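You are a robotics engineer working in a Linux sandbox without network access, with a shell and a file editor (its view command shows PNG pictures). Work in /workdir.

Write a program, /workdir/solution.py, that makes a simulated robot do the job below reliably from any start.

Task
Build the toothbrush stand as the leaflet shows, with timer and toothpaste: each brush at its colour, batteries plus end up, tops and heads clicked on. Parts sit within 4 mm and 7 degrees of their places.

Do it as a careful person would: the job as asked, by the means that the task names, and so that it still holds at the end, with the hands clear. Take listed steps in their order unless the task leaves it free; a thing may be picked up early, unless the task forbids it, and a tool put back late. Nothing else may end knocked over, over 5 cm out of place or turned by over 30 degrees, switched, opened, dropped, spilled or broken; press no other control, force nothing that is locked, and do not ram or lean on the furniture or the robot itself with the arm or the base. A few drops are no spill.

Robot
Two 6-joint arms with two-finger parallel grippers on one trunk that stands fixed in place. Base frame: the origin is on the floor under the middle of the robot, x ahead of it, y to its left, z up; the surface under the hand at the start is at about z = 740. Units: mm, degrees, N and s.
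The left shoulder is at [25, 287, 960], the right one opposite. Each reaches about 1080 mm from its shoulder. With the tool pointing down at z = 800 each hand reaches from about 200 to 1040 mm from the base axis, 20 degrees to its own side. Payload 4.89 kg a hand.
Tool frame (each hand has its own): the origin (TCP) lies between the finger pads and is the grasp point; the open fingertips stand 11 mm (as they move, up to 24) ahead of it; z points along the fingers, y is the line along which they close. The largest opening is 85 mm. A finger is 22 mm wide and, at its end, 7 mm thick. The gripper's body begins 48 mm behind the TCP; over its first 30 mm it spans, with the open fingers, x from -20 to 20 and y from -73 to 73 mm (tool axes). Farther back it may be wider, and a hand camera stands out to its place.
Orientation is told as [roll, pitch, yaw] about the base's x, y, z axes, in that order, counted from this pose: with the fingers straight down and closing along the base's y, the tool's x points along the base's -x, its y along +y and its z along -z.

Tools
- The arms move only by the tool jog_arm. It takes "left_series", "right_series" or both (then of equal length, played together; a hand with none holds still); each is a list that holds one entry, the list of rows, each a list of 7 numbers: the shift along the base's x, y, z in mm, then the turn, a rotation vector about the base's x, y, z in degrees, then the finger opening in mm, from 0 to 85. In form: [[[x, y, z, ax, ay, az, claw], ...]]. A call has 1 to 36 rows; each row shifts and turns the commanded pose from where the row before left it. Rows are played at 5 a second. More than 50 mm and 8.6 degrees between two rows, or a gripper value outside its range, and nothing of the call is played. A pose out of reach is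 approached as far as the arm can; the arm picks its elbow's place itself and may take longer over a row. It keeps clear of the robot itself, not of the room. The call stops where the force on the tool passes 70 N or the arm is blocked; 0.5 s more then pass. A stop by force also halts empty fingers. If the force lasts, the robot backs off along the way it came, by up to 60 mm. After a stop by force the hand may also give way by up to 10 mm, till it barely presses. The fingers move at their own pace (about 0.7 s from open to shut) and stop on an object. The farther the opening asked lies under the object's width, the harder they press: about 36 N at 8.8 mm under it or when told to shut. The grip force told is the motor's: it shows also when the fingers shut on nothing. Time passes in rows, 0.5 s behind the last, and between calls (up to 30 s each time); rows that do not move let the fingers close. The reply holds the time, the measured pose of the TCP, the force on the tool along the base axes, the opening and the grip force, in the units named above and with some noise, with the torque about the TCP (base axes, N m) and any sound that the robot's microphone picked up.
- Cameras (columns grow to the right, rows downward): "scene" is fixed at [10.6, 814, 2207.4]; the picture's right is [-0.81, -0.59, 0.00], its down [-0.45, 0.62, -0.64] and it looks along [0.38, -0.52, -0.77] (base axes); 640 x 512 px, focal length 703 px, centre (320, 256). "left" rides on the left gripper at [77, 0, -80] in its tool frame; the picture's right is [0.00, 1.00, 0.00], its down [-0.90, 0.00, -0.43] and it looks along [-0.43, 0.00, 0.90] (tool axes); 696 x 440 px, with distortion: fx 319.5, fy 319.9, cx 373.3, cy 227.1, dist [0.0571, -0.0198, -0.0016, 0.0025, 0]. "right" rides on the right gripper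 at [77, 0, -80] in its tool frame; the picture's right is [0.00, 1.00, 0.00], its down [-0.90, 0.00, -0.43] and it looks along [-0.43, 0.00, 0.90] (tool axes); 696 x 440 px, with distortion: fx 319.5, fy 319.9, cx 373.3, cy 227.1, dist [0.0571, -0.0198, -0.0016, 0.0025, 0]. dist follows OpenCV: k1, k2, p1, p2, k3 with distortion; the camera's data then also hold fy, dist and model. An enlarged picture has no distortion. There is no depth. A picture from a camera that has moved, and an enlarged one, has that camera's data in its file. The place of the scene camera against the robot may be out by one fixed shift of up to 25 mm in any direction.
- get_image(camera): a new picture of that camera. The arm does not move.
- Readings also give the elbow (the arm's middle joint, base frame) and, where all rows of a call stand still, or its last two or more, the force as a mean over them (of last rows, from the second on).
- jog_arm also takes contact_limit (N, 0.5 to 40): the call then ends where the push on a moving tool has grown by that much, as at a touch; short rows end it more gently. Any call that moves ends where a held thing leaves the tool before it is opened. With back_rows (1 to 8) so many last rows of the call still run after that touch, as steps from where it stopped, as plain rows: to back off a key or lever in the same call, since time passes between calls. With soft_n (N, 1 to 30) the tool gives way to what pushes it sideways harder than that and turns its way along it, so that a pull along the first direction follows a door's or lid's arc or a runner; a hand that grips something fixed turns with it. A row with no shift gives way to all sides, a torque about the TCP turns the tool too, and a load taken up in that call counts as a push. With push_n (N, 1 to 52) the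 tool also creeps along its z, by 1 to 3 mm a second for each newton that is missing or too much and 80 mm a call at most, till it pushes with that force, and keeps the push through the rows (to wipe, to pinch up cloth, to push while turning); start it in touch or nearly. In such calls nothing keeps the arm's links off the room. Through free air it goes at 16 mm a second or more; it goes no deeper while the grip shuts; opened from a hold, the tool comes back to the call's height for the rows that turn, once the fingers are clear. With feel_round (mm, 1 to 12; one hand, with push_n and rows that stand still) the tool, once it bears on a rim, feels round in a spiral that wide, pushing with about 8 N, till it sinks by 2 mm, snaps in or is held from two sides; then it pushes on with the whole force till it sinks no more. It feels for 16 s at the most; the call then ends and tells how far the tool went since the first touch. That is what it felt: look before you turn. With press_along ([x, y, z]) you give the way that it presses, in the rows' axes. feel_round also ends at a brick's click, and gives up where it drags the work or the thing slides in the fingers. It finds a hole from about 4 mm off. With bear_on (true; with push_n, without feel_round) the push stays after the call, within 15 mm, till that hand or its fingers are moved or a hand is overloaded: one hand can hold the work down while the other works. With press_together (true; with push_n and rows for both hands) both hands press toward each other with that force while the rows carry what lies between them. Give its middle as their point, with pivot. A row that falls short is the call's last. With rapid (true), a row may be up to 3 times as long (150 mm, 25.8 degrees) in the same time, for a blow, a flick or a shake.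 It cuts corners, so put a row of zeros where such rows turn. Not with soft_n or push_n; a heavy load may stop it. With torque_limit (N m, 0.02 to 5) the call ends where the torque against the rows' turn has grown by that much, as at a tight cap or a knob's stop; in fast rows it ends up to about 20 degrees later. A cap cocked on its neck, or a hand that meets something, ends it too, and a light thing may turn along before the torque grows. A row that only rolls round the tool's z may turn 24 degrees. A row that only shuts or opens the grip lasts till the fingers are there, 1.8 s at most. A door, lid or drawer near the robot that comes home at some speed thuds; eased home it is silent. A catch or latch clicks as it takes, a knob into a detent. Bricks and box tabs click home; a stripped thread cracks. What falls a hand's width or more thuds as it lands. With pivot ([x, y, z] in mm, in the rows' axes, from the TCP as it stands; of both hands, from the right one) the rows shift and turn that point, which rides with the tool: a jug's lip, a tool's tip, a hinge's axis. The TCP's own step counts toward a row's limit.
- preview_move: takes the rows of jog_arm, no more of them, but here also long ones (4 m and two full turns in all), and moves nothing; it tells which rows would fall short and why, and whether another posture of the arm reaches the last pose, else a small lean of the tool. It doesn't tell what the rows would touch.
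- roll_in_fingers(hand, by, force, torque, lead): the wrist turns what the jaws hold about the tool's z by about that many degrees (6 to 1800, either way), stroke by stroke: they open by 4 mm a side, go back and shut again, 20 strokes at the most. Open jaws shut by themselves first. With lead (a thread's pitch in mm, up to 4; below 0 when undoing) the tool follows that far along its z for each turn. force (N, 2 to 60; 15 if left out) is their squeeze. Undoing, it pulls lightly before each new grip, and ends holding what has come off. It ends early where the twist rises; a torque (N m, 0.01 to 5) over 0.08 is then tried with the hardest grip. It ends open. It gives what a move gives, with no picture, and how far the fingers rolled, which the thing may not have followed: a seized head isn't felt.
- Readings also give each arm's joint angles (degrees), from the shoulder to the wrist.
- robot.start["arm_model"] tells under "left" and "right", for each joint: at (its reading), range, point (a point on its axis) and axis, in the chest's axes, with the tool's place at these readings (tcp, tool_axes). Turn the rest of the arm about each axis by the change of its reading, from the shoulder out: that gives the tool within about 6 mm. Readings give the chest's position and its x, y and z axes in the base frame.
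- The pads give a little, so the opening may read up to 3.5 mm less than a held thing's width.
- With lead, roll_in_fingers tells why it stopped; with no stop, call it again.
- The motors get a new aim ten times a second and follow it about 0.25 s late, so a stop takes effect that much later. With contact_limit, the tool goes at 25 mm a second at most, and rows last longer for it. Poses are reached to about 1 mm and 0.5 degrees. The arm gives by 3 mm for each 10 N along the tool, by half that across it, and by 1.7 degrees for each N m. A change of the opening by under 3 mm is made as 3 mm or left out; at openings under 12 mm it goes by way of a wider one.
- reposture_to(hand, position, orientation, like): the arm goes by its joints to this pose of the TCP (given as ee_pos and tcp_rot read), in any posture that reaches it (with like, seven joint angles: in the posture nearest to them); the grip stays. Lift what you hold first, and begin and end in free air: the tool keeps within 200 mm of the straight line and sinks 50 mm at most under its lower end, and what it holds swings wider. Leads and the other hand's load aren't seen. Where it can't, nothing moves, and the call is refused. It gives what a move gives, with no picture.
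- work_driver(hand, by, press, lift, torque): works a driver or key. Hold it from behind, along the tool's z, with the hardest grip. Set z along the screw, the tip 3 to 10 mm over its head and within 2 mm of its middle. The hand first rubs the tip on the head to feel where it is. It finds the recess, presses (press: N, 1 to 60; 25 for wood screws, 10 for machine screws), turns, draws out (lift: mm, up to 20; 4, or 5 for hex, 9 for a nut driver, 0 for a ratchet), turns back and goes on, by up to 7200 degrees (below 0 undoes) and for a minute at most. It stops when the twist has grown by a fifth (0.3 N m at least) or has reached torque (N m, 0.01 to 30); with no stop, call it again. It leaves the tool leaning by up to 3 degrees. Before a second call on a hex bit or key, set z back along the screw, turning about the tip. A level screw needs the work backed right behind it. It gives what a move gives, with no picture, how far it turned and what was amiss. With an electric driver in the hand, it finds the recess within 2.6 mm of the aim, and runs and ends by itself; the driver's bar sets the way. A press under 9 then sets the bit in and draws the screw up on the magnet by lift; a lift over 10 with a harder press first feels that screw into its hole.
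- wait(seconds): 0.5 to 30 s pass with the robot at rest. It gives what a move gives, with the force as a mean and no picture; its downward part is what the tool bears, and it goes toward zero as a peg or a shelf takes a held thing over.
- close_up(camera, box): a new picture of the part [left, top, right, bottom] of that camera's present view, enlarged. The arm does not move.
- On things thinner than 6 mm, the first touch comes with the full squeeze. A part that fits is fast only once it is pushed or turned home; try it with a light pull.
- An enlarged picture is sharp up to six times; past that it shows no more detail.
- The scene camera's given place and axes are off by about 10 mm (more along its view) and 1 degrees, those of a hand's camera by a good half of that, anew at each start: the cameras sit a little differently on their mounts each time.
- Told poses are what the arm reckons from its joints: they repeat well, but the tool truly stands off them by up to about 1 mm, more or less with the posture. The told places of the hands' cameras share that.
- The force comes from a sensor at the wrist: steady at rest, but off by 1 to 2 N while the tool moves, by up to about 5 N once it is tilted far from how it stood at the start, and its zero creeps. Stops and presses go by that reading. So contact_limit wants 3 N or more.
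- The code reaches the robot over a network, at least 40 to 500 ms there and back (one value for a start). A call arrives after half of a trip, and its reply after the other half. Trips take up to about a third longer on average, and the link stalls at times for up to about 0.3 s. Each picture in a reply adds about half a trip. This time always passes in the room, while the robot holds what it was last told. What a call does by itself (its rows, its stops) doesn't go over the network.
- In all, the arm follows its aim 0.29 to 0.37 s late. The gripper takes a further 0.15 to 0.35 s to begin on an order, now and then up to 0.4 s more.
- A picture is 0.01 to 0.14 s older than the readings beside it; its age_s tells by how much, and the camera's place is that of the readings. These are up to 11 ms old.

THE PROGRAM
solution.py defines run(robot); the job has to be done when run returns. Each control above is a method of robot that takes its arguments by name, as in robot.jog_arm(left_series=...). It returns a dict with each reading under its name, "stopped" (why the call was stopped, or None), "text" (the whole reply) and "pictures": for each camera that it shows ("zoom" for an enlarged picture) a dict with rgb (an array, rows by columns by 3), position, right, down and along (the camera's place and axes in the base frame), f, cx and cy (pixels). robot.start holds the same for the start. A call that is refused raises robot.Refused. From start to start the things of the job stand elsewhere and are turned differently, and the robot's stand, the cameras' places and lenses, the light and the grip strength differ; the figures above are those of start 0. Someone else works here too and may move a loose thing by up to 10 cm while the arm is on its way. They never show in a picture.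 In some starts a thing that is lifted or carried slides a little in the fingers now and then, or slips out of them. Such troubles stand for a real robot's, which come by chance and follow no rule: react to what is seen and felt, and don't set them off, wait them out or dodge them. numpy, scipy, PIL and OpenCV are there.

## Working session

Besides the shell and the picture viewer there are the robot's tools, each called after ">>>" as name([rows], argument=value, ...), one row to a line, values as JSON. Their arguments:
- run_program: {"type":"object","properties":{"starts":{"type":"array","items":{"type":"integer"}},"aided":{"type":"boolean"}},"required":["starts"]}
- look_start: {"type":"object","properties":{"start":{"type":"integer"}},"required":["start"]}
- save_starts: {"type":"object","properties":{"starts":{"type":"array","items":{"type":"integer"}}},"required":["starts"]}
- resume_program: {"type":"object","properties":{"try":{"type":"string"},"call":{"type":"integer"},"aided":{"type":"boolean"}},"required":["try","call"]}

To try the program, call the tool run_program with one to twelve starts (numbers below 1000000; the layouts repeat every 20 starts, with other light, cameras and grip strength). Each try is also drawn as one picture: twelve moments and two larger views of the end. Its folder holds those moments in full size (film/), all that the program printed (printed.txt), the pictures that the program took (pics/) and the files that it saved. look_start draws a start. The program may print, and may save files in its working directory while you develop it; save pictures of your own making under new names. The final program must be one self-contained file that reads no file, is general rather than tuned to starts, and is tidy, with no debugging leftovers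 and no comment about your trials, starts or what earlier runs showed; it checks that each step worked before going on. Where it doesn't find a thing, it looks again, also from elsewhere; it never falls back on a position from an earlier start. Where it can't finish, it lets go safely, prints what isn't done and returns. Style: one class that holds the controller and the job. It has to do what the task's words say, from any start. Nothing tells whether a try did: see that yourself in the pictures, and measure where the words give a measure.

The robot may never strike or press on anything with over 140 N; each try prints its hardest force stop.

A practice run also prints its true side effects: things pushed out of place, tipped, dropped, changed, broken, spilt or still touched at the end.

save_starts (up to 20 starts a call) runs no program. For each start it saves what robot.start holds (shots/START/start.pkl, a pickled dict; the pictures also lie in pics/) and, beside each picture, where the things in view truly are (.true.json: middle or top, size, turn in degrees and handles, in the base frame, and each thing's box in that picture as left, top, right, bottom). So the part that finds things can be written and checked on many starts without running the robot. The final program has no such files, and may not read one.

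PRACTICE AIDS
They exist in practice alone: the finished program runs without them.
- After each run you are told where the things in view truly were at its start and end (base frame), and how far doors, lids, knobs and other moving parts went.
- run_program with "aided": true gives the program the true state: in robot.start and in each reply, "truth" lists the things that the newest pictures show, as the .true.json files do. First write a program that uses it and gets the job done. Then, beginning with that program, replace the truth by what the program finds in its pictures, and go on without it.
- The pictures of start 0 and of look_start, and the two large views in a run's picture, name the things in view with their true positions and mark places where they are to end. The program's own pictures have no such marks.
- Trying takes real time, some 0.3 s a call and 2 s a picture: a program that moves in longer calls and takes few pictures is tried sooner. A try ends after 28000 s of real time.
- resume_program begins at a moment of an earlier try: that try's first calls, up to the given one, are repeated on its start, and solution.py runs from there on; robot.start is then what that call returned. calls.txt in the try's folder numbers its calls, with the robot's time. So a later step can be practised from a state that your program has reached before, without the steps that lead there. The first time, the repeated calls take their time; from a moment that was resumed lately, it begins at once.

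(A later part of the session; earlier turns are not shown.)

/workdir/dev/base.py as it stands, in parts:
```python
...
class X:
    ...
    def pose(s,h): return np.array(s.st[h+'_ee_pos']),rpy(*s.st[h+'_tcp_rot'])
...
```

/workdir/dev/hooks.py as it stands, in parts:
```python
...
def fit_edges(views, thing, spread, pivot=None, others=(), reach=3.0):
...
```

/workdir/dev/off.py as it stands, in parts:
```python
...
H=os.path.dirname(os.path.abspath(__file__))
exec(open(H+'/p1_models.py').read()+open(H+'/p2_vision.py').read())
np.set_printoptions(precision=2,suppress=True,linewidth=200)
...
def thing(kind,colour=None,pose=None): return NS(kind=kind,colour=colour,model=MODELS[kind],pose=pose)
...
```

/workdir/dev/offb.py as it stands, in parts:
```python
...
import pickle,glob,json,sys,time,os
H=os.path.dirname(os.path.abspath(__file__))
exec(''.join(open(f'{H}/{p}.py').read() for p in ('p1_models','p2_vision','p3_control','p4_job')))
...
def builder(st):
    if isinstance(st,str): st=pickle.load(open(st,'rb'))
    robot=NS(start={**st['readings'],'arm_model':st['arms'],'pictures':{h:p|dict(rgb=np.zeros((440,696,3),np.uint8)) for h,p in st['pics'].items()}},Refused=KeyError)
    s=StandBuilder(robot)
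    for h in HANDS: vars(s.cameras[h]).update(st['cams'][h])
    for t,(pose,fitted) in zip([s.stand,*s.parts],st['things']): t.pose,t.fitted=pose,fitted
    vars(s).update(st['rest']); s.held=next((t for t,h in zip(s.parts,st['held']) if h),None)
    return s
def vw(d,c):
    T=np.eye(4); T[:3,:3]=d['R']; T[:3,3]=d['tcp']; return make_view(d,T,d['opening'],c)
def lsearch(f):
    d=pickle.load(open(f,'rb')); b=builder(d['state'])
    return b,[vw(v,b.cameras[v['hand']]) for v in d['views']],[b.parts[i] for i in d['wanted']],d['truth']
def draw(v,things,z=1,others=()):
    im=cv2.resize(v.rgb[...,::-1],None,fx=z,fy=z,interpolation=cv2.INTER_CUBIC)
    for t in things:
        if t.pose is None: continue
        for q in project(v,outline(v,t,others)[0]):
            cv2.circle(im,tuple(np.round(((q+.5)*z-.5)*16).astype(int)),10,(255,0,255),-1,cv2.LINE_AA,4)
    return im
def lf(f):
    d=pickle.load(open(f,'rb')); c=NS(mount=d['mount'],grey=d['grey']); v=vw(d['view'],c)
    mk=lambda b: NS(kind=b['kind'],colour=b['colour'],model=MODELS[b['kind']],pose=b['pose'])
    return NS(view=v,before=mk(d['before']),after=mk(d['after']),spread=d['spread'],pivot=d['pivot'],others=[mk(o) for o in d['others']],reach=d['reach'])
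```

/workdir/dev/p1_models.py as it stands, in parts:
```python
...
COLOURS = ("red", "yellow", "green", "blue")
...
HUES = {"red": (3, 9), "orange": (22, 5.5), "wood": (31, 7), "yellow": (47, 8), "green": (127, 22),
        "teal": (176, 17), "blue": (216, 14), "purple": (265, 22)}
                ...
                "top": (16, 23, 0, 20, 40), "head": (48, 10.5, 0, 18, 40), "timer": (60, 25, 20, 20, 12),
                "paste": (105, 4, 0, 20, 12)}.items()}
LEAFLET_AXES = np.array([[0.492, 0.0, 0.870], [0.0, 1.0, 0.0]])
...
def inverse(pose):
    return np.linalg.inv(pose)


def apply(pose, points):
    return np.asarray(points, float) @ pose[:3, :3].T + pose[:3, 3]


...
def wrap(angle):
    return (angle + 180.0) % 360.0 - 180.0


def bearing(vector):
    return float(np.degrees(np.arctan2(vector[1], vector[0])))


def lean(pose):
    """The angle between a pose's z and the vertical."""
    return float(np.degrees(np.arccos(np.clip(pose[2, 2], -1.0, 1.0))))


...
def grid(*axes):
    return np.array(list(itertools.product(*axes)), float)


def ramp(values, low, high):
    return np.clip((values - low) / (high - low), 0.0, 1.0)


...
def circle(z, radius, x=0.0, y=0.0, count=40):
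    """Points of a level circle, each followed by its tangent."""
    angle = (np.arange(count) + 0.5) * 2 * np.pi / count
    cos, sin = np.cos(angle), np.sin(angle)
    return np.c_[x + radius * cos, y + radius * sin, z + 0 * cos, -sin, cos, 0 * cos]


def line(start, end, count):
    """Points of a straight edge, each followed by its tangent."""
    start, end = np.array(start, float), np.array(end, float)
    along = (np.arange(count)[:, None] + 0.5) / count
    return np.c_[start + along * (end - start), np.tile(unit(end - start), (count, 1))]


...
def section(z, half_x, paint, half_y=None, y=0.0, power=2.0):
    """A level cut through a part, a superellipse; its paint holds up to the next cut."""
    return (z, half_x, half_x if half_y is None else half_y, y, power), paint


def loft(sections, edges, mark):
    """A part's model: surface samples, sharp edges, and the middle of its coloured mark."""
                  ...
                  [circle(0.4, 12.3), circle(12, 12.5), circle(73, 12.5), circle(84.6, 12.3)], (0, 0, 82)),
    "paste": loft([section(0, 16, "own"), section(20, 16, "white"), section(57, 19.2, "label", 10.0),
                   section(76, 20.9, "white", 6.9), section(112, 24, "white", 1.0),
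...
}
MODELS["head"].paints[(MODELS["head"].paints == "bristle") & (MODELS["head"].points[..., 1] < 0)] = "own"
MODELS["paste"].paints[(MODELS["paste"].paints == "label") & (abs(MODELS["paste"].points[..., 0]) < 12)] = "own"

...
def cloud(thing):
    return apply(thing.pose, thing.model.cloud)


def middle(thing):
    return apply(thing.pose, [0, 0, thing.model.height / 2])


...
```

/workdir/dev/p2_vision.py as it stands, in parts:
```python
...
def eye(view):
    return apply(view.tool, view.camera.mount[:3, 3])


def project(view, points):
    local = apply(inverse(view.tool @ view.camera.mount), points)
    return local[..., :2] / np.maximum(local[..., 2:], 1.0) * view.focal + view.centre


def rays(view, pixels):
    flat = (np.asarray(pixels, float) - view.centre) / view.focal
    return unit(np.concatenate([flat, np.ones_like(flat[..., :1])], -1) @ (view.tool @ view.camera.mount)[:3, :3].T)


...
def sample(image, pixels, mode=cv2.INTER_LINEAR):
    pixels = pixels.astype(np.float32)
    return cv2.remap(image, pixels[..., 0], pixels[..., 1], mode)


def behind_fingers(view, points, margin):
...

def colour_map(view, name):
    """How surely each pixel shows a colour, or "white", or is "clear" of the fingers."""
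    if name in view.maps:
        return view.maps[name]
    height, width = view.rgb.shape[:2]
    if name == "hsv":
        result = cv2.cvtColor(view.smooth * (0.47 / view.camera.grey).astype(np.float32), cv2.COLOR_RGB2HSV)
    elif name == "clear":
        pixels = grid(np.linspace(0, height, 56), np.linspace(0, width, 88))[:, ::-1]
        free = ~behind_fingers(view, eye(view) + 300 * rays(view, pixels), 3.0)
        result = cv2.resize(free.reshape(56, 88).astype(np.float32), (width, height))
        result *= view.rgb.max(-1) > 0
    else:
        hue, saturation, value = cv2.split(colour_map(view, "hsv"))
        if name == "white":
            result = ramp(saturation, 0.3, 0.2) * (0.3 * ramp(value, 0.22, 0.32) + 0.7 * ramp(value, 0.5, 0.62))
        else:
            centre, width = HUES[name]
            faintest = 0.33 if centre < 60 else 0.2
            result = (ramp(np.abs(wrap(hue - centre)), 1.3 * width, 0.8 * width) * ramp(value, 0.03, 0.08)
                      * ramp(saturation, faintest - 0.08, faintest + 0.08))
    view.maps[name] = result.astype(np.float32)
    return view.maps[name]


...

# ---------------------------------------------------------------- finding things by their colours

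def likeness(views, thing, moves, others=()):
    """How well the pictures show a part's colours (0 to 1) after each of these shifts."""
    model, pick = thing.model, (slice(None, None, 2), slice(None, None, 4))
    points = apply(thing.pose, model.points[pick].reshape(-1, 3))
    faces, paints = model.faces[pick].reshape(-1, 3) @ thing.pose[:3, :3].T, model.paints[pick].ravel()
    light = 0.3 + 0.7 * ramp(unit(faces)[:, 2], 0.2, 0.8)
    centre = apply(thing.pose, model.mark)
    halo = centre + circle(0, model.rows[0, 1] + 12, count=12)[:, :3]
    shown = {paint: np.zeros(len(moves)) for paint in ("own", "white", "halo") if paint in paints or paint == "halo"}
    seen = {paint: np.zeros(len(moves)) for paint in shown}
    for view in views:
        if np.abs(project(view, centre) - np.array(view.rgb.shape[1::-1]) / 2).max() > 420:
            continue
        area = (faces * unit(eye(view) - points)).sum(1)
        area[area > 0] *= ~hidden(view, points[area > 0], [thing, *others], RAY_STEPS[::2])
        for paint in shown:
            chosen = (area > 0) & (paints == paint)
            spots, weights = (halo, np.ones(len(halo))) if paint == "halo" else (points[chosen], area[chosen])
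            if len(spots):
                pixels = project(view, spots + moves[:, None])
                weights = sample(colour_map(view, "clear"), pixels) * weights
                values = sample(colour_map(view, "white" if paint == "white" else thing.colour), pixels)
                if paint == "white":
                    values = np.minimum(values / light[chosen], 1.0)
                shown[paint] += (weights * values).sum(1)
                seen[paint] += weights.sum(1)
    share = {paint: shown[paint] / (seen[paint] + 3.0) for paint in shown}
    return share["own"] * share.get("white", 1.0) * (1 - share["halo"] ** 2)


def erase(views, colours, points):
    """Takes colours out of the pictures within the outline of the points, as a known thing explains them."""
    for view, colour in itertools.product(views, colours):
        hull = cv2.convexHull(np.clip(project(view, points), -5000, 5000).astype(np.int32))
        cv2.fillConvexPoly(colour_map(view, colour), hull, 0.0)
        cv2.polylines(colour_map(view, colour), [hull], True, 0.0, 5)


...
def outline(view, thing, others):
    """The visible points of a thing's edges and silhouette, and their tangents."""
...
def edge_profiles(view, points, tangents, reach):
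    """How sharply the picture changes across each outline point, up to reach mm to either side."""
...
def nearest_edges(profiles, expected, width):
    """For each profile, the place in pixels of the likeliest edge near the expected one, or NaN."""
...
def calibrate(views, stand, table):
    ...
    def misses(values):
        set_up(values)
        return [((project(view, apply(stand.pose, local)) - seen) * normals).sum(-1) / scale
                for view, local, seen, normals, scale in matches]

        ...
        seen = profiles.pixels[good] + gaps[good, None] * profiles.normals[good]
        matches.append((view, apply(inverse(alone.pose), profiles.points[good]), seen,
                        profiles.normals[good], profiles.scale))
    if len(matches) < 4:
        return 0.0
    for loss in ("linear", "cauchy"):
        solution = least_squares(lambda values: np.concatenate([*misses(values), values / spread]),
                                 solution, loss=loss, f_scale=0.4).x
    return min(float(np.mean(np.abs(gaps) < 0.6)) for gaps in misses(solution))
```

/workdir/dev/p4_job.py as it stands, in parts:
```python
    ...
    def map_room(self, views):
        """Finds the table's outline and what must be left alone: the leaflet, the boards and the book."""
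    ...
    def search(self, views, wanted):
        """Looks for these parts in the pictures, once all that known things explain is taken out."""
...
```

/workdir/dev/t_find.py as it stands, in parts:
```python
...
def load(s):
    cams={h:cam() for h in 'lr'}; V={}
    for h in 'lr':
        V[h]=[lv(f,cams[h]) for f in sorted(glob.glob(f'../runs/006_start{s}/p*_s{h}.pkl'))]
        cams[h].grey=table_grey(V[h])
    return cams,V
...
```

View /tmp/m.png

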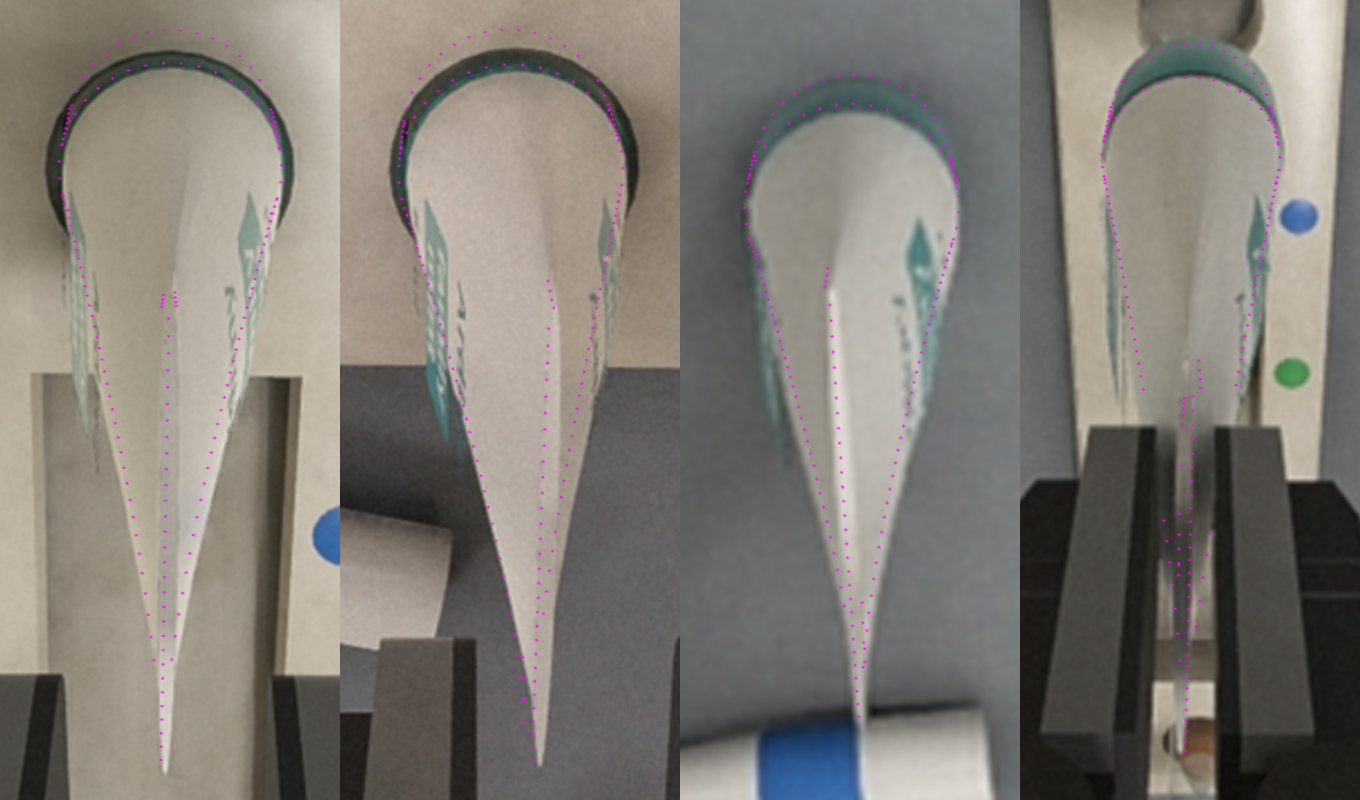

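```bash
cd /workdir/dev; cat > /tmp/t.py <<'E'
exec(open('/workdir/dev/offb.py').read().replace("os.path.dirname(os.path.abspath(__file__))","'/workdir/dev'"))
from scipy.optimize import minimize
def paste(p):
    r0,z0,a,b,c,d,zc,w,top=p
    xs=lambda z: r0+(w-r0)*(z-z0)/(zc-z0)
    return loft([section(0,16,'own'),section(z0,16,'white'),section(z0,r0,'white'),section(57,xs(57),'white',a),section(76,xs(76),'white',b),section(95,xs(95),'white',c),section(zc,w,'white',d),section(top,w,'white',d,0,4)],
      [circle(0.4,15.8),circle(z0,r0),line([-23,0,top+.1],[23,0,top+.1],30)],(0,0,10))
Fs=[]
for f in sorted(glob.glob('/workdir/runs/020_start1*/f*paste_teal.pkl')):
    if 'fit_paste' in f or any(k in f for k in ('109/f004','116/f004','109/f005','116/f005')):
        F=lf(f); F.name=f[-40:]; Fs.append(F)
def resid(p,prof=False):
    m=paste(p); out=[]
    for F in Fs:
        F.after.model=m
        pts,tan=outline(F.view,F.after,F.others)
        pr=edge_profiles(F.view,pts,tan,2.0)
        g=nearest_edges(pr,np.zeros(len(pts)),1.5*pr.scale)/pr.scale
        loc=apply(inverse(F.after.pose),pts); c=project(F.view,apply(F.after.pose,loc*[0,0,1]))
        sign=np.sign(((pr.pixels-c)*pr.normals).sum(1))
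        out.append(np.c_[loc,g*sign])
    return np.vstack(out)
p=np.array([15.5,20,11.2,8.1,4.8,1.2,113,24,120])
for it in range(3):
    m=paste(p)
    sh=[]
    for F in Fs:
        F.after.model=m; sh.append(fit_edges([F.view],F.after,[1,1,.3,.3,.3,1],others=F.others,reach=2.0))
    print(np.round(sh,2))
R=resid(p)
for lo in (0,1,10,19,21,30,40,50,60,70,80,90,100,106,113,119.9):
    hi={0:1,1:10,10:19,19:21,21:30,100:106,106:113,113:119.9,119.9:121}.get(lo,lo+10)
    k=(R[:,2]>=lo)&(R[:,2]<hi)
    print(lo,hi,k.sum(),np.nanpercentile(R[k,3],[25,50,75]) if k.sum() else '')
ims=[]
for F in Fs[:6]:
    t=F.after;P=project(F.view,cloud(t)); c=(P.min(0)+P.max(0))/2; h=np.ptp(P,axis=0).max()/2+15
    z=300/h
    ims.append(cv2.getRectSubPix(draw(F.view,[t],z,F.others),(230,600),tuple(c*z)))
cv2.imwrite('/tmp/m.png',np.hstack(ims))
E
python /tmp/t.py
```

```text
[0.68 0.67 0.8  0.68 0.76 0.76 0.7  0.66 0.66 0.7 ]
[0.74 0.71 0.82 0.68 0.64 0.74 0.7  0.69 0.67 0.75]
[0.72 0.73 0.84 0.66 0.74 0.74 0.71 0.68 0.66 0.75]
0 1 77 [0.04 0.17 0.43]
1 10 32 [-0.78 -0.24 -0.01]
10 19 36 [-0.53 -0.31  0.25]
19 21 241 [-0.09  0.02  0.25]
21 30 80 [0.22 0.39 0.63]
30 40 80 [0.06 0.24 0.5 ]
40 50 80 [-0.02  0.14  0.37]
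50 60 80 [-0.25  0.    0.14]
60 70 80 [-0.39 -0.1   0.18]
70 80 98 [0.04 0.15 0.3 ]
80 90 64 [-0.06  0.01  0.09]
90 100 66 [-0.16 -0.08  0.01]
100 106 55 [-0.32 -0.05  0.07]
106 113 34 [-0.28  0.03  0.16]
113 119.9 96 [-1.37 -0.03  0.52]
119.9 121 300 [-0.33 -0.05  0.19]
```

View /tmp/m.png

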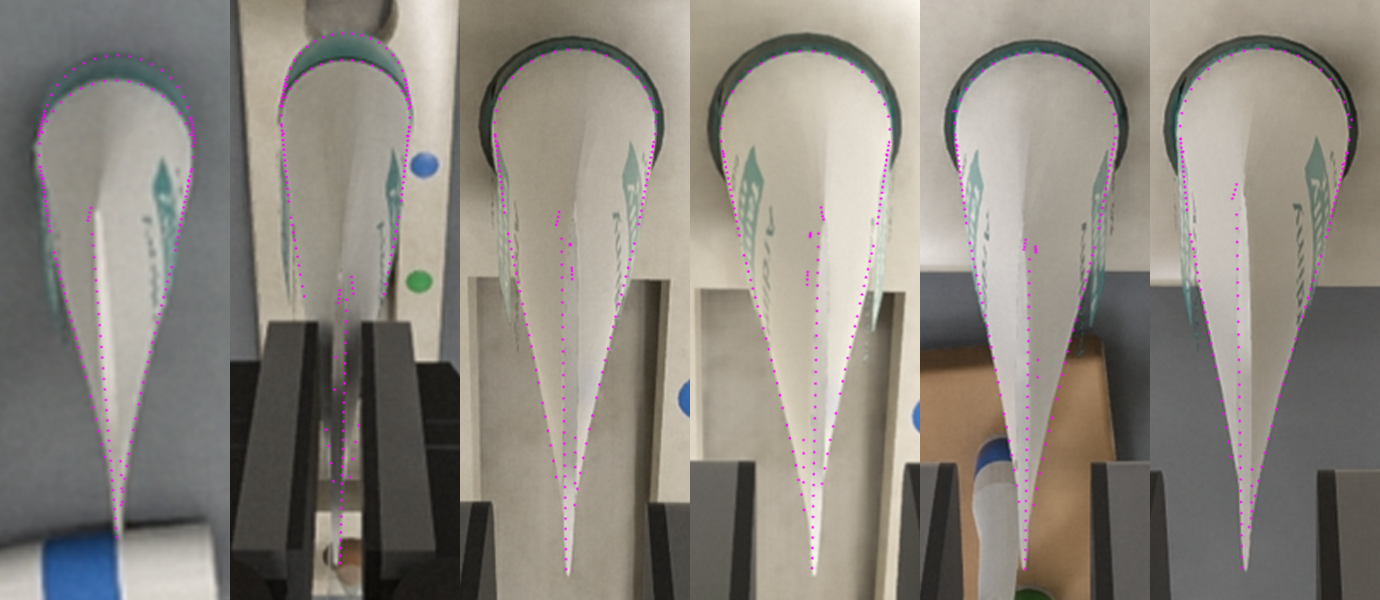

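```bash
cd /workdir/dev; python - <<'E'
s=open('p1_models.py').read()
a=s.index('    "paste": loft('); b=s.index('}\nMODELS["head"]')
s=s[:a]+'''    "paste": loft([section(0, 16, "own"), section(20, 16, "any"), section(20, 15.6, "white"),
                   section(35, 17, "white", 14.1), section(57, 19, "label", 11.2), section(76, 20.6, "white", 8.2),
                   section(113, 24, "white", 1.3), section(120, 24, "white", 1.2, 0, 4)],
                  [circle(0.4, 15.9), circle(20, 15.6)] + [line([-23, y, 120], [23, y, 120], 20) for y in (-1.1, 1.1)],
                  (0, 0, 10)),
'''+s[b:]
s=s.replace('"paste": (105, 4, 0, 20, 12)','"paste": (105, 7, 0, 20, 12)')
open('p1_models.py','w').write(s)

s=open('p2_vision.py').read()
a=s.index("def colour_map(view, name):"); b=s.index("# ---------------------------------------------------------------- finding things")
s=s[:a]+'''def colour_maps(view):
    """How surely (0 to 255) each pixel shows each colour, or "white", or is "clear" of the fingers."""
    if not view.maps:
        height, width = view.rgb.shape[:2]
        pixels = grid(np.linspace(0, height, 56), np.linspace(0, width, 88))[:, ::-1]
        free = ~behind_fingers(view, eye(view) + 300 * rays(view, pixels), 3.0)
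        maps = {"clear": cv2.resize(free.reshape(56, 88).astype(np.float32), (width, height)) * view.rgb.any(-1)}
        balanced = view.smooth * (0.47 / view.camera.grey).astype(np.float32)
        hue, saturation, value = cv2.split(cv2.cvtColor(balanced, cv2.COLOR_RGB2HSV))
        maps["white"] = ramp(saturation, 0.3, 0.2) * (0.3 * ramp(value, 0.22, 0.32) + 0.7 * ramp(value, 0.5, 0.62))
        for colour, (centre, spread) in HUES.items():
            faintest = 0.33 if centre < 60 else 0.2
            maps[colour] = (ramp(np.abs(wrap(hue - centre)), 1.3 * spread, 0.8 * spread) * ramp(value, 0.03, 0.08)
                            * ramp(saturation, faintest - 0.08, faintest + 0.08))
        view.maps = {colour: (255 * values).astype(np.uint8) for colour, values in maps.items()}
    return view.maps


def shade(view, colour, pixels):
    return sample(colour_maps(view)[colour], pixels) / np.float32(255)


def blobs(view, colour):
    """The middles of a colour's patches, in pixels."""
    mask = (np.minimum(colour_maps(view)[colour], colour_maps(view)["clear"]) > 127).astype(np.uint8)
    _, _, stats, centres = cv2.connectedComponentsWithStats(mask)
    side = np.sqrt(stats[1:, cv2.CC_STAT_AREA]) / view.focal
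    return centres[1:][(side > 0.008) & (side < 0.45)]


'''+s[b:]
import re
s=re.sub(r'sample\(colour_map\(view, ("\w+"|colour)\), ',r'shade(view, \1, ',s)
s=s.replace('sample(colour_map(view, "white" if paint == "white" else thing.colour), pixels)','shade(view, "white" if paint == "white" else thing.colour, pixels)')
s=s.replace("colour_map(view, colour), hull, 0.0","colour_maps(view)[colour], hull, 0").replace("colour_map(view, colour), [hull], True, 0.0, 5","colour_maps(view)[colour], [hull], True, 0, 5")
s=s.replace("return min(float(np.mean(np.abs(gaps) < 0.6)) for gaps in misses(solution))","return float(np.median([np.mean(np.abs(gaps) < 0.6) for gaps in misses(solution)]))")
assert 'colour_map(' not in s
open('p2_vision.py','w').write(s)
E
cat > t_search.py <<'E'
"""evaluate the survey search on saved calibrated surveys: t_search.py [close] files..."""
import sys,os
exec(open(os.path.dirname(os.path.abspath(__file__))+'/offb.py').read())
args=[a for a in sys.argv[1:] if a.endswith('pkl')]
if not args:
    args=[sorted(glob.glob(d+'/search_*.pkl'),key=lambda f:int(f.split('_')[-1][:-4]))[0] for d in sorted(glob.glob('/workdir/runs/020_*')+glob.glob('/workdir/runs/019_*')+['/workdir/runs/014_start2','/workdir/runs/009_start7']) if glob.glob(d+'/search_*.pkl')]
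if 'odd' in sys.argv: args=args[1::2]
if 'even' in sys.argv: args=args[::2]
_sp=search_part; log=[]
def search_part(*a,**k):
    r=_sp(*a,**k); log.append((a[1],r[0])); return r
for f in args:
    d=pickle.load(open(f,'rb')); b=builder(d['state'])
    views=[vw(v,b.cameras[v['hand']]) for v in d['views']+(d.get('close',[]) if 'close' in sys.argv else [])]
    t=time.time(); log.clear()
    b.map_room(views); b.search(views,b.parts)
    out=[]
    for p in b.parts:
        sc='/'.join('%.2f'%s for q,s in log if q is p)
        cand=[x for x in d['truth'] if p.kind in x['name'] and (p.colour not in COLOURS or p.colour in x['name'])]
        if p.pose is None: e='NONE'
        elif cand:
            x=min(cand,key=lambda x:np.linalg.norm(middle(p)-x['centre'])); e=np.linalg.norm(middle(p)-x['centre'])
            e='' if e<4.5 else '!%.0f'%e
            if p.kind in('head','paste','liner'):
                y=wrap(bearing(p.pose[:3,0])-x['yaw']); y=y if p.kind=='head' else wrap(2*y)/2
                e+='' if abs(y)<8 else '!y%.0f'%y
        else: e=''
        out.append(f"{p.kind[:2]}{(p.colour or ' ')[0]}{sc}{'L' if p.pose is not None and lean(p.pose)>20 else ''}{e}")
    print(f.split('/')[-2],'%.0fs'%(time.time()-t),' '.join(out),flush=True)
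E
(python t_search.py odd > /tmp/o1 2>&1 &  python t_search.py even > /tmp/o2 2>&1; wait); cat /tmp/o1 /tmp/o2
```

```text
014_start2 13s li  bar0.88 bay0.88 bag0.89 bab0.92 bap0.73 bap0.68 bap0.67 bap0.57 tor0.86/0.34 toy0.54/0.93L tog0.55/0.95L tob0.45/0.96L her0.38/0.32!y14 hey0.47/0.14!y14 heg0.15/0.04NONE heb0.35/0.08 tio0.59 pat0.53!y-12
019_start6 13s li  bar0.88 bay0.92 bag0.90 bab0.94 bap0.67 bap0.62 bap0.58 bap0.33/0.15 tor0.80/0.49 toy0.52/0.92L tog0.51/0.92L tob0.46/0.90L her0.32/0.34L!921!y44 hey0.42/0.11!5 heg0.00/0.03NONE heb0.37/0.09 tio0.48/0.40 pat0.50!y-10
020_start104 12s li  bar0.90 bay0.91 bag0.87 bab0.94 bap0.70 bap0.66 bap0.44/0.12 bap0.40/0.09 tor0.40/0.96L toy0.42/0.94L tog0.40/0.96L tob0.38/0.93L her0.42/0.31!y10 hey0.24/0.05NONE heg0.00/0.00NONE heb0.33/0.07 tio0.87 pat0.53
020_start110 11s li  bar0.84 bay0.89 bag0.87 bab0.93 bap0.67 bap0.53!150 bap0.49/0.11!125 bap0.41/0.09 tor0.50/0.88L toy0.48/0.94L tog0.52/0.95L tob0.39/0.95L her0.51!1050!y-98 hey0.28/0.06 heg0.00/0.00NONE heb0.28/0.07 tio0.83 pat0.56
020_start113 13s li  bar0.86 bay0.81 bag0.89 bab0.93 bap0.64 bap0.64 bap0.46/0.11 bap0.31/0.09 tor0.67/0.94L toy0.52/0.91L tog0.49/0.94L tob0.36/0.92L her0.48/0.42!1057!y-136 hey0.31/0.06!y10 heg0.00/0.00NONE heb0.29/0.07 tio0.90 pat0.63
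020_start116 13s li  bar0.89 bay0.84 bag0.90 bab0.93 bap0.75 bap0.71 bap0.69 bap0.66 tor0.48/0.93L toy0.44/0.93L tog0.53/0.96L tob0.47/0.89L her0.44/0.10!y20 hey0.34/0.08 heg0.40/0.03 heb0.42/0.10 tio0.85 pat0.64
009_start7 11s li  bar0.88 bay0.90 bag0.88 bab0.93 bap0.62 bap0.62 bap0.56 bap0.50 tor0.38/0.92L toy0.32/0.89L tog0.44/0.96L tob0.81/0.24 her0.32/0.41L!969!y106 hey0.30/0.07!5 heg0.00/0.00NONE heb0.20/0.05NONE tio0.85 pat0.56
019_start5 13s li  bar0.81 bay0.88 bag0.90 bab0.95 bap0.71 bap0.70 bap0.69 bap0.68 tor0.59/0.92L toy0.57/0.92L tog0.47/0.95L tob0.43/0.93L her0.45/0.41!y18 hey0.39/0.11!y13 heg0.27/0.06 heb0.44/0.11 tio0.77 pat0.58
020_start101 13s li  bar0.84 bay0.79 bag0.87 bab0.89 bap0.68 bap0.58 bap0.44/0.10 bap0.38/0.10 tor0.48/0.91L toy0.36/0.92L tog0.42/0.93L tob0.55/0.96L her0.40/0.38!5!y16 hey0.35/0.15!y16 heg0.00/0.00NONE heb0.36/0.09 tio0.47/0.37 pat0.64!y-10
020_start109 12s li  bar0.88 bay0.83 bag0.87 bab0.95 bap0.73 bap0.71 bap0.71 bap0.62 tor0.45/0.94L toy0.40/0.90L tog0.40/0.93L tob0.49/0.90L her0.42/0.48L!952!y86 hey0.32/0.07!y12 heg0.00/0.00NONE heb0.30/0.07 tio0.91 pat0.57
020_start112 13s li  bar0.87 bay0.86 bag0.89 bab0.88 bap0.70 bap0.68 bap0.67 bap0.64 tor0.54/0.92L toy0.48/0.94L tog0.55/0.95L tob0.49/0.95L her0.42/0.13!5!y16 hey0.34/0.09!5 heg0.35/0.03 heb0.51 tio0.82 pat0.53
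020_start115 12s li  bar0.82 bay0.89 bag0.89 bab0.92 bap0.76 bap0.74 bap0.66 bap0.60 tor0.52/0.96L toy0.37/0.95L tog0.45/0.96L tob0.45/0.93L her0.33/0.35L!863!y29 hey0.27/0.08 heg0.00/0.00NONE heb0.22/0.05NONE tio0.87 pat0.53
```

```bash
cd /workdir/dev; cat > /tmp/t.py <<'E'
exec(open('/workdir/dev/offb.py').read().replace("os.path.dirname(os.path.abspath(__file__))","'/workdir/dev'"))
rows=[]
for r in ('020_start104','020_start115','020_start110'):
    f=sorted(glob.glob(f'/workdir/runs/{r}/search_*.pkl'),key=lambda f:int(f.split('_')[-1][:-4]))[0]
    b,views,w,truth=lsearch(f)
    R=[np.array(x['centre']) for x in truth if 'head' in x['name']]
    c=R[0]+(R[1]-R[0])*1.5
    row=[]
    for v in views[-2:]+[views[5]]:
        P=project(v,c); s=3 if v is not views[5] else 4
        m=colour_maps(v)
        im=cv2.resize(v.rgb[...,::-1],None,fx=s,fy=s,interpolation=cv2.INTER_CUBIC)
        cm=cv2.resize(np.dstack([m['blue'],np.maximum(m['green'],m['yellow']),np.maximum(m['red'],m['yellow'])]),None,fx=s,fy=s,interpolation=cv2.INTER_NEAREST)
        row.append(np.vstack([cv2.getRectSubPix(i,(620,230),tuple(P*s)) for i in (im,cm)]))
    rows.append(np.hstack(row))
cv2.imwrite('/tmp/m.png',np.vstack(rows)[:1380])
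E
python /tmp/t.py
```

```text
(no output)
```

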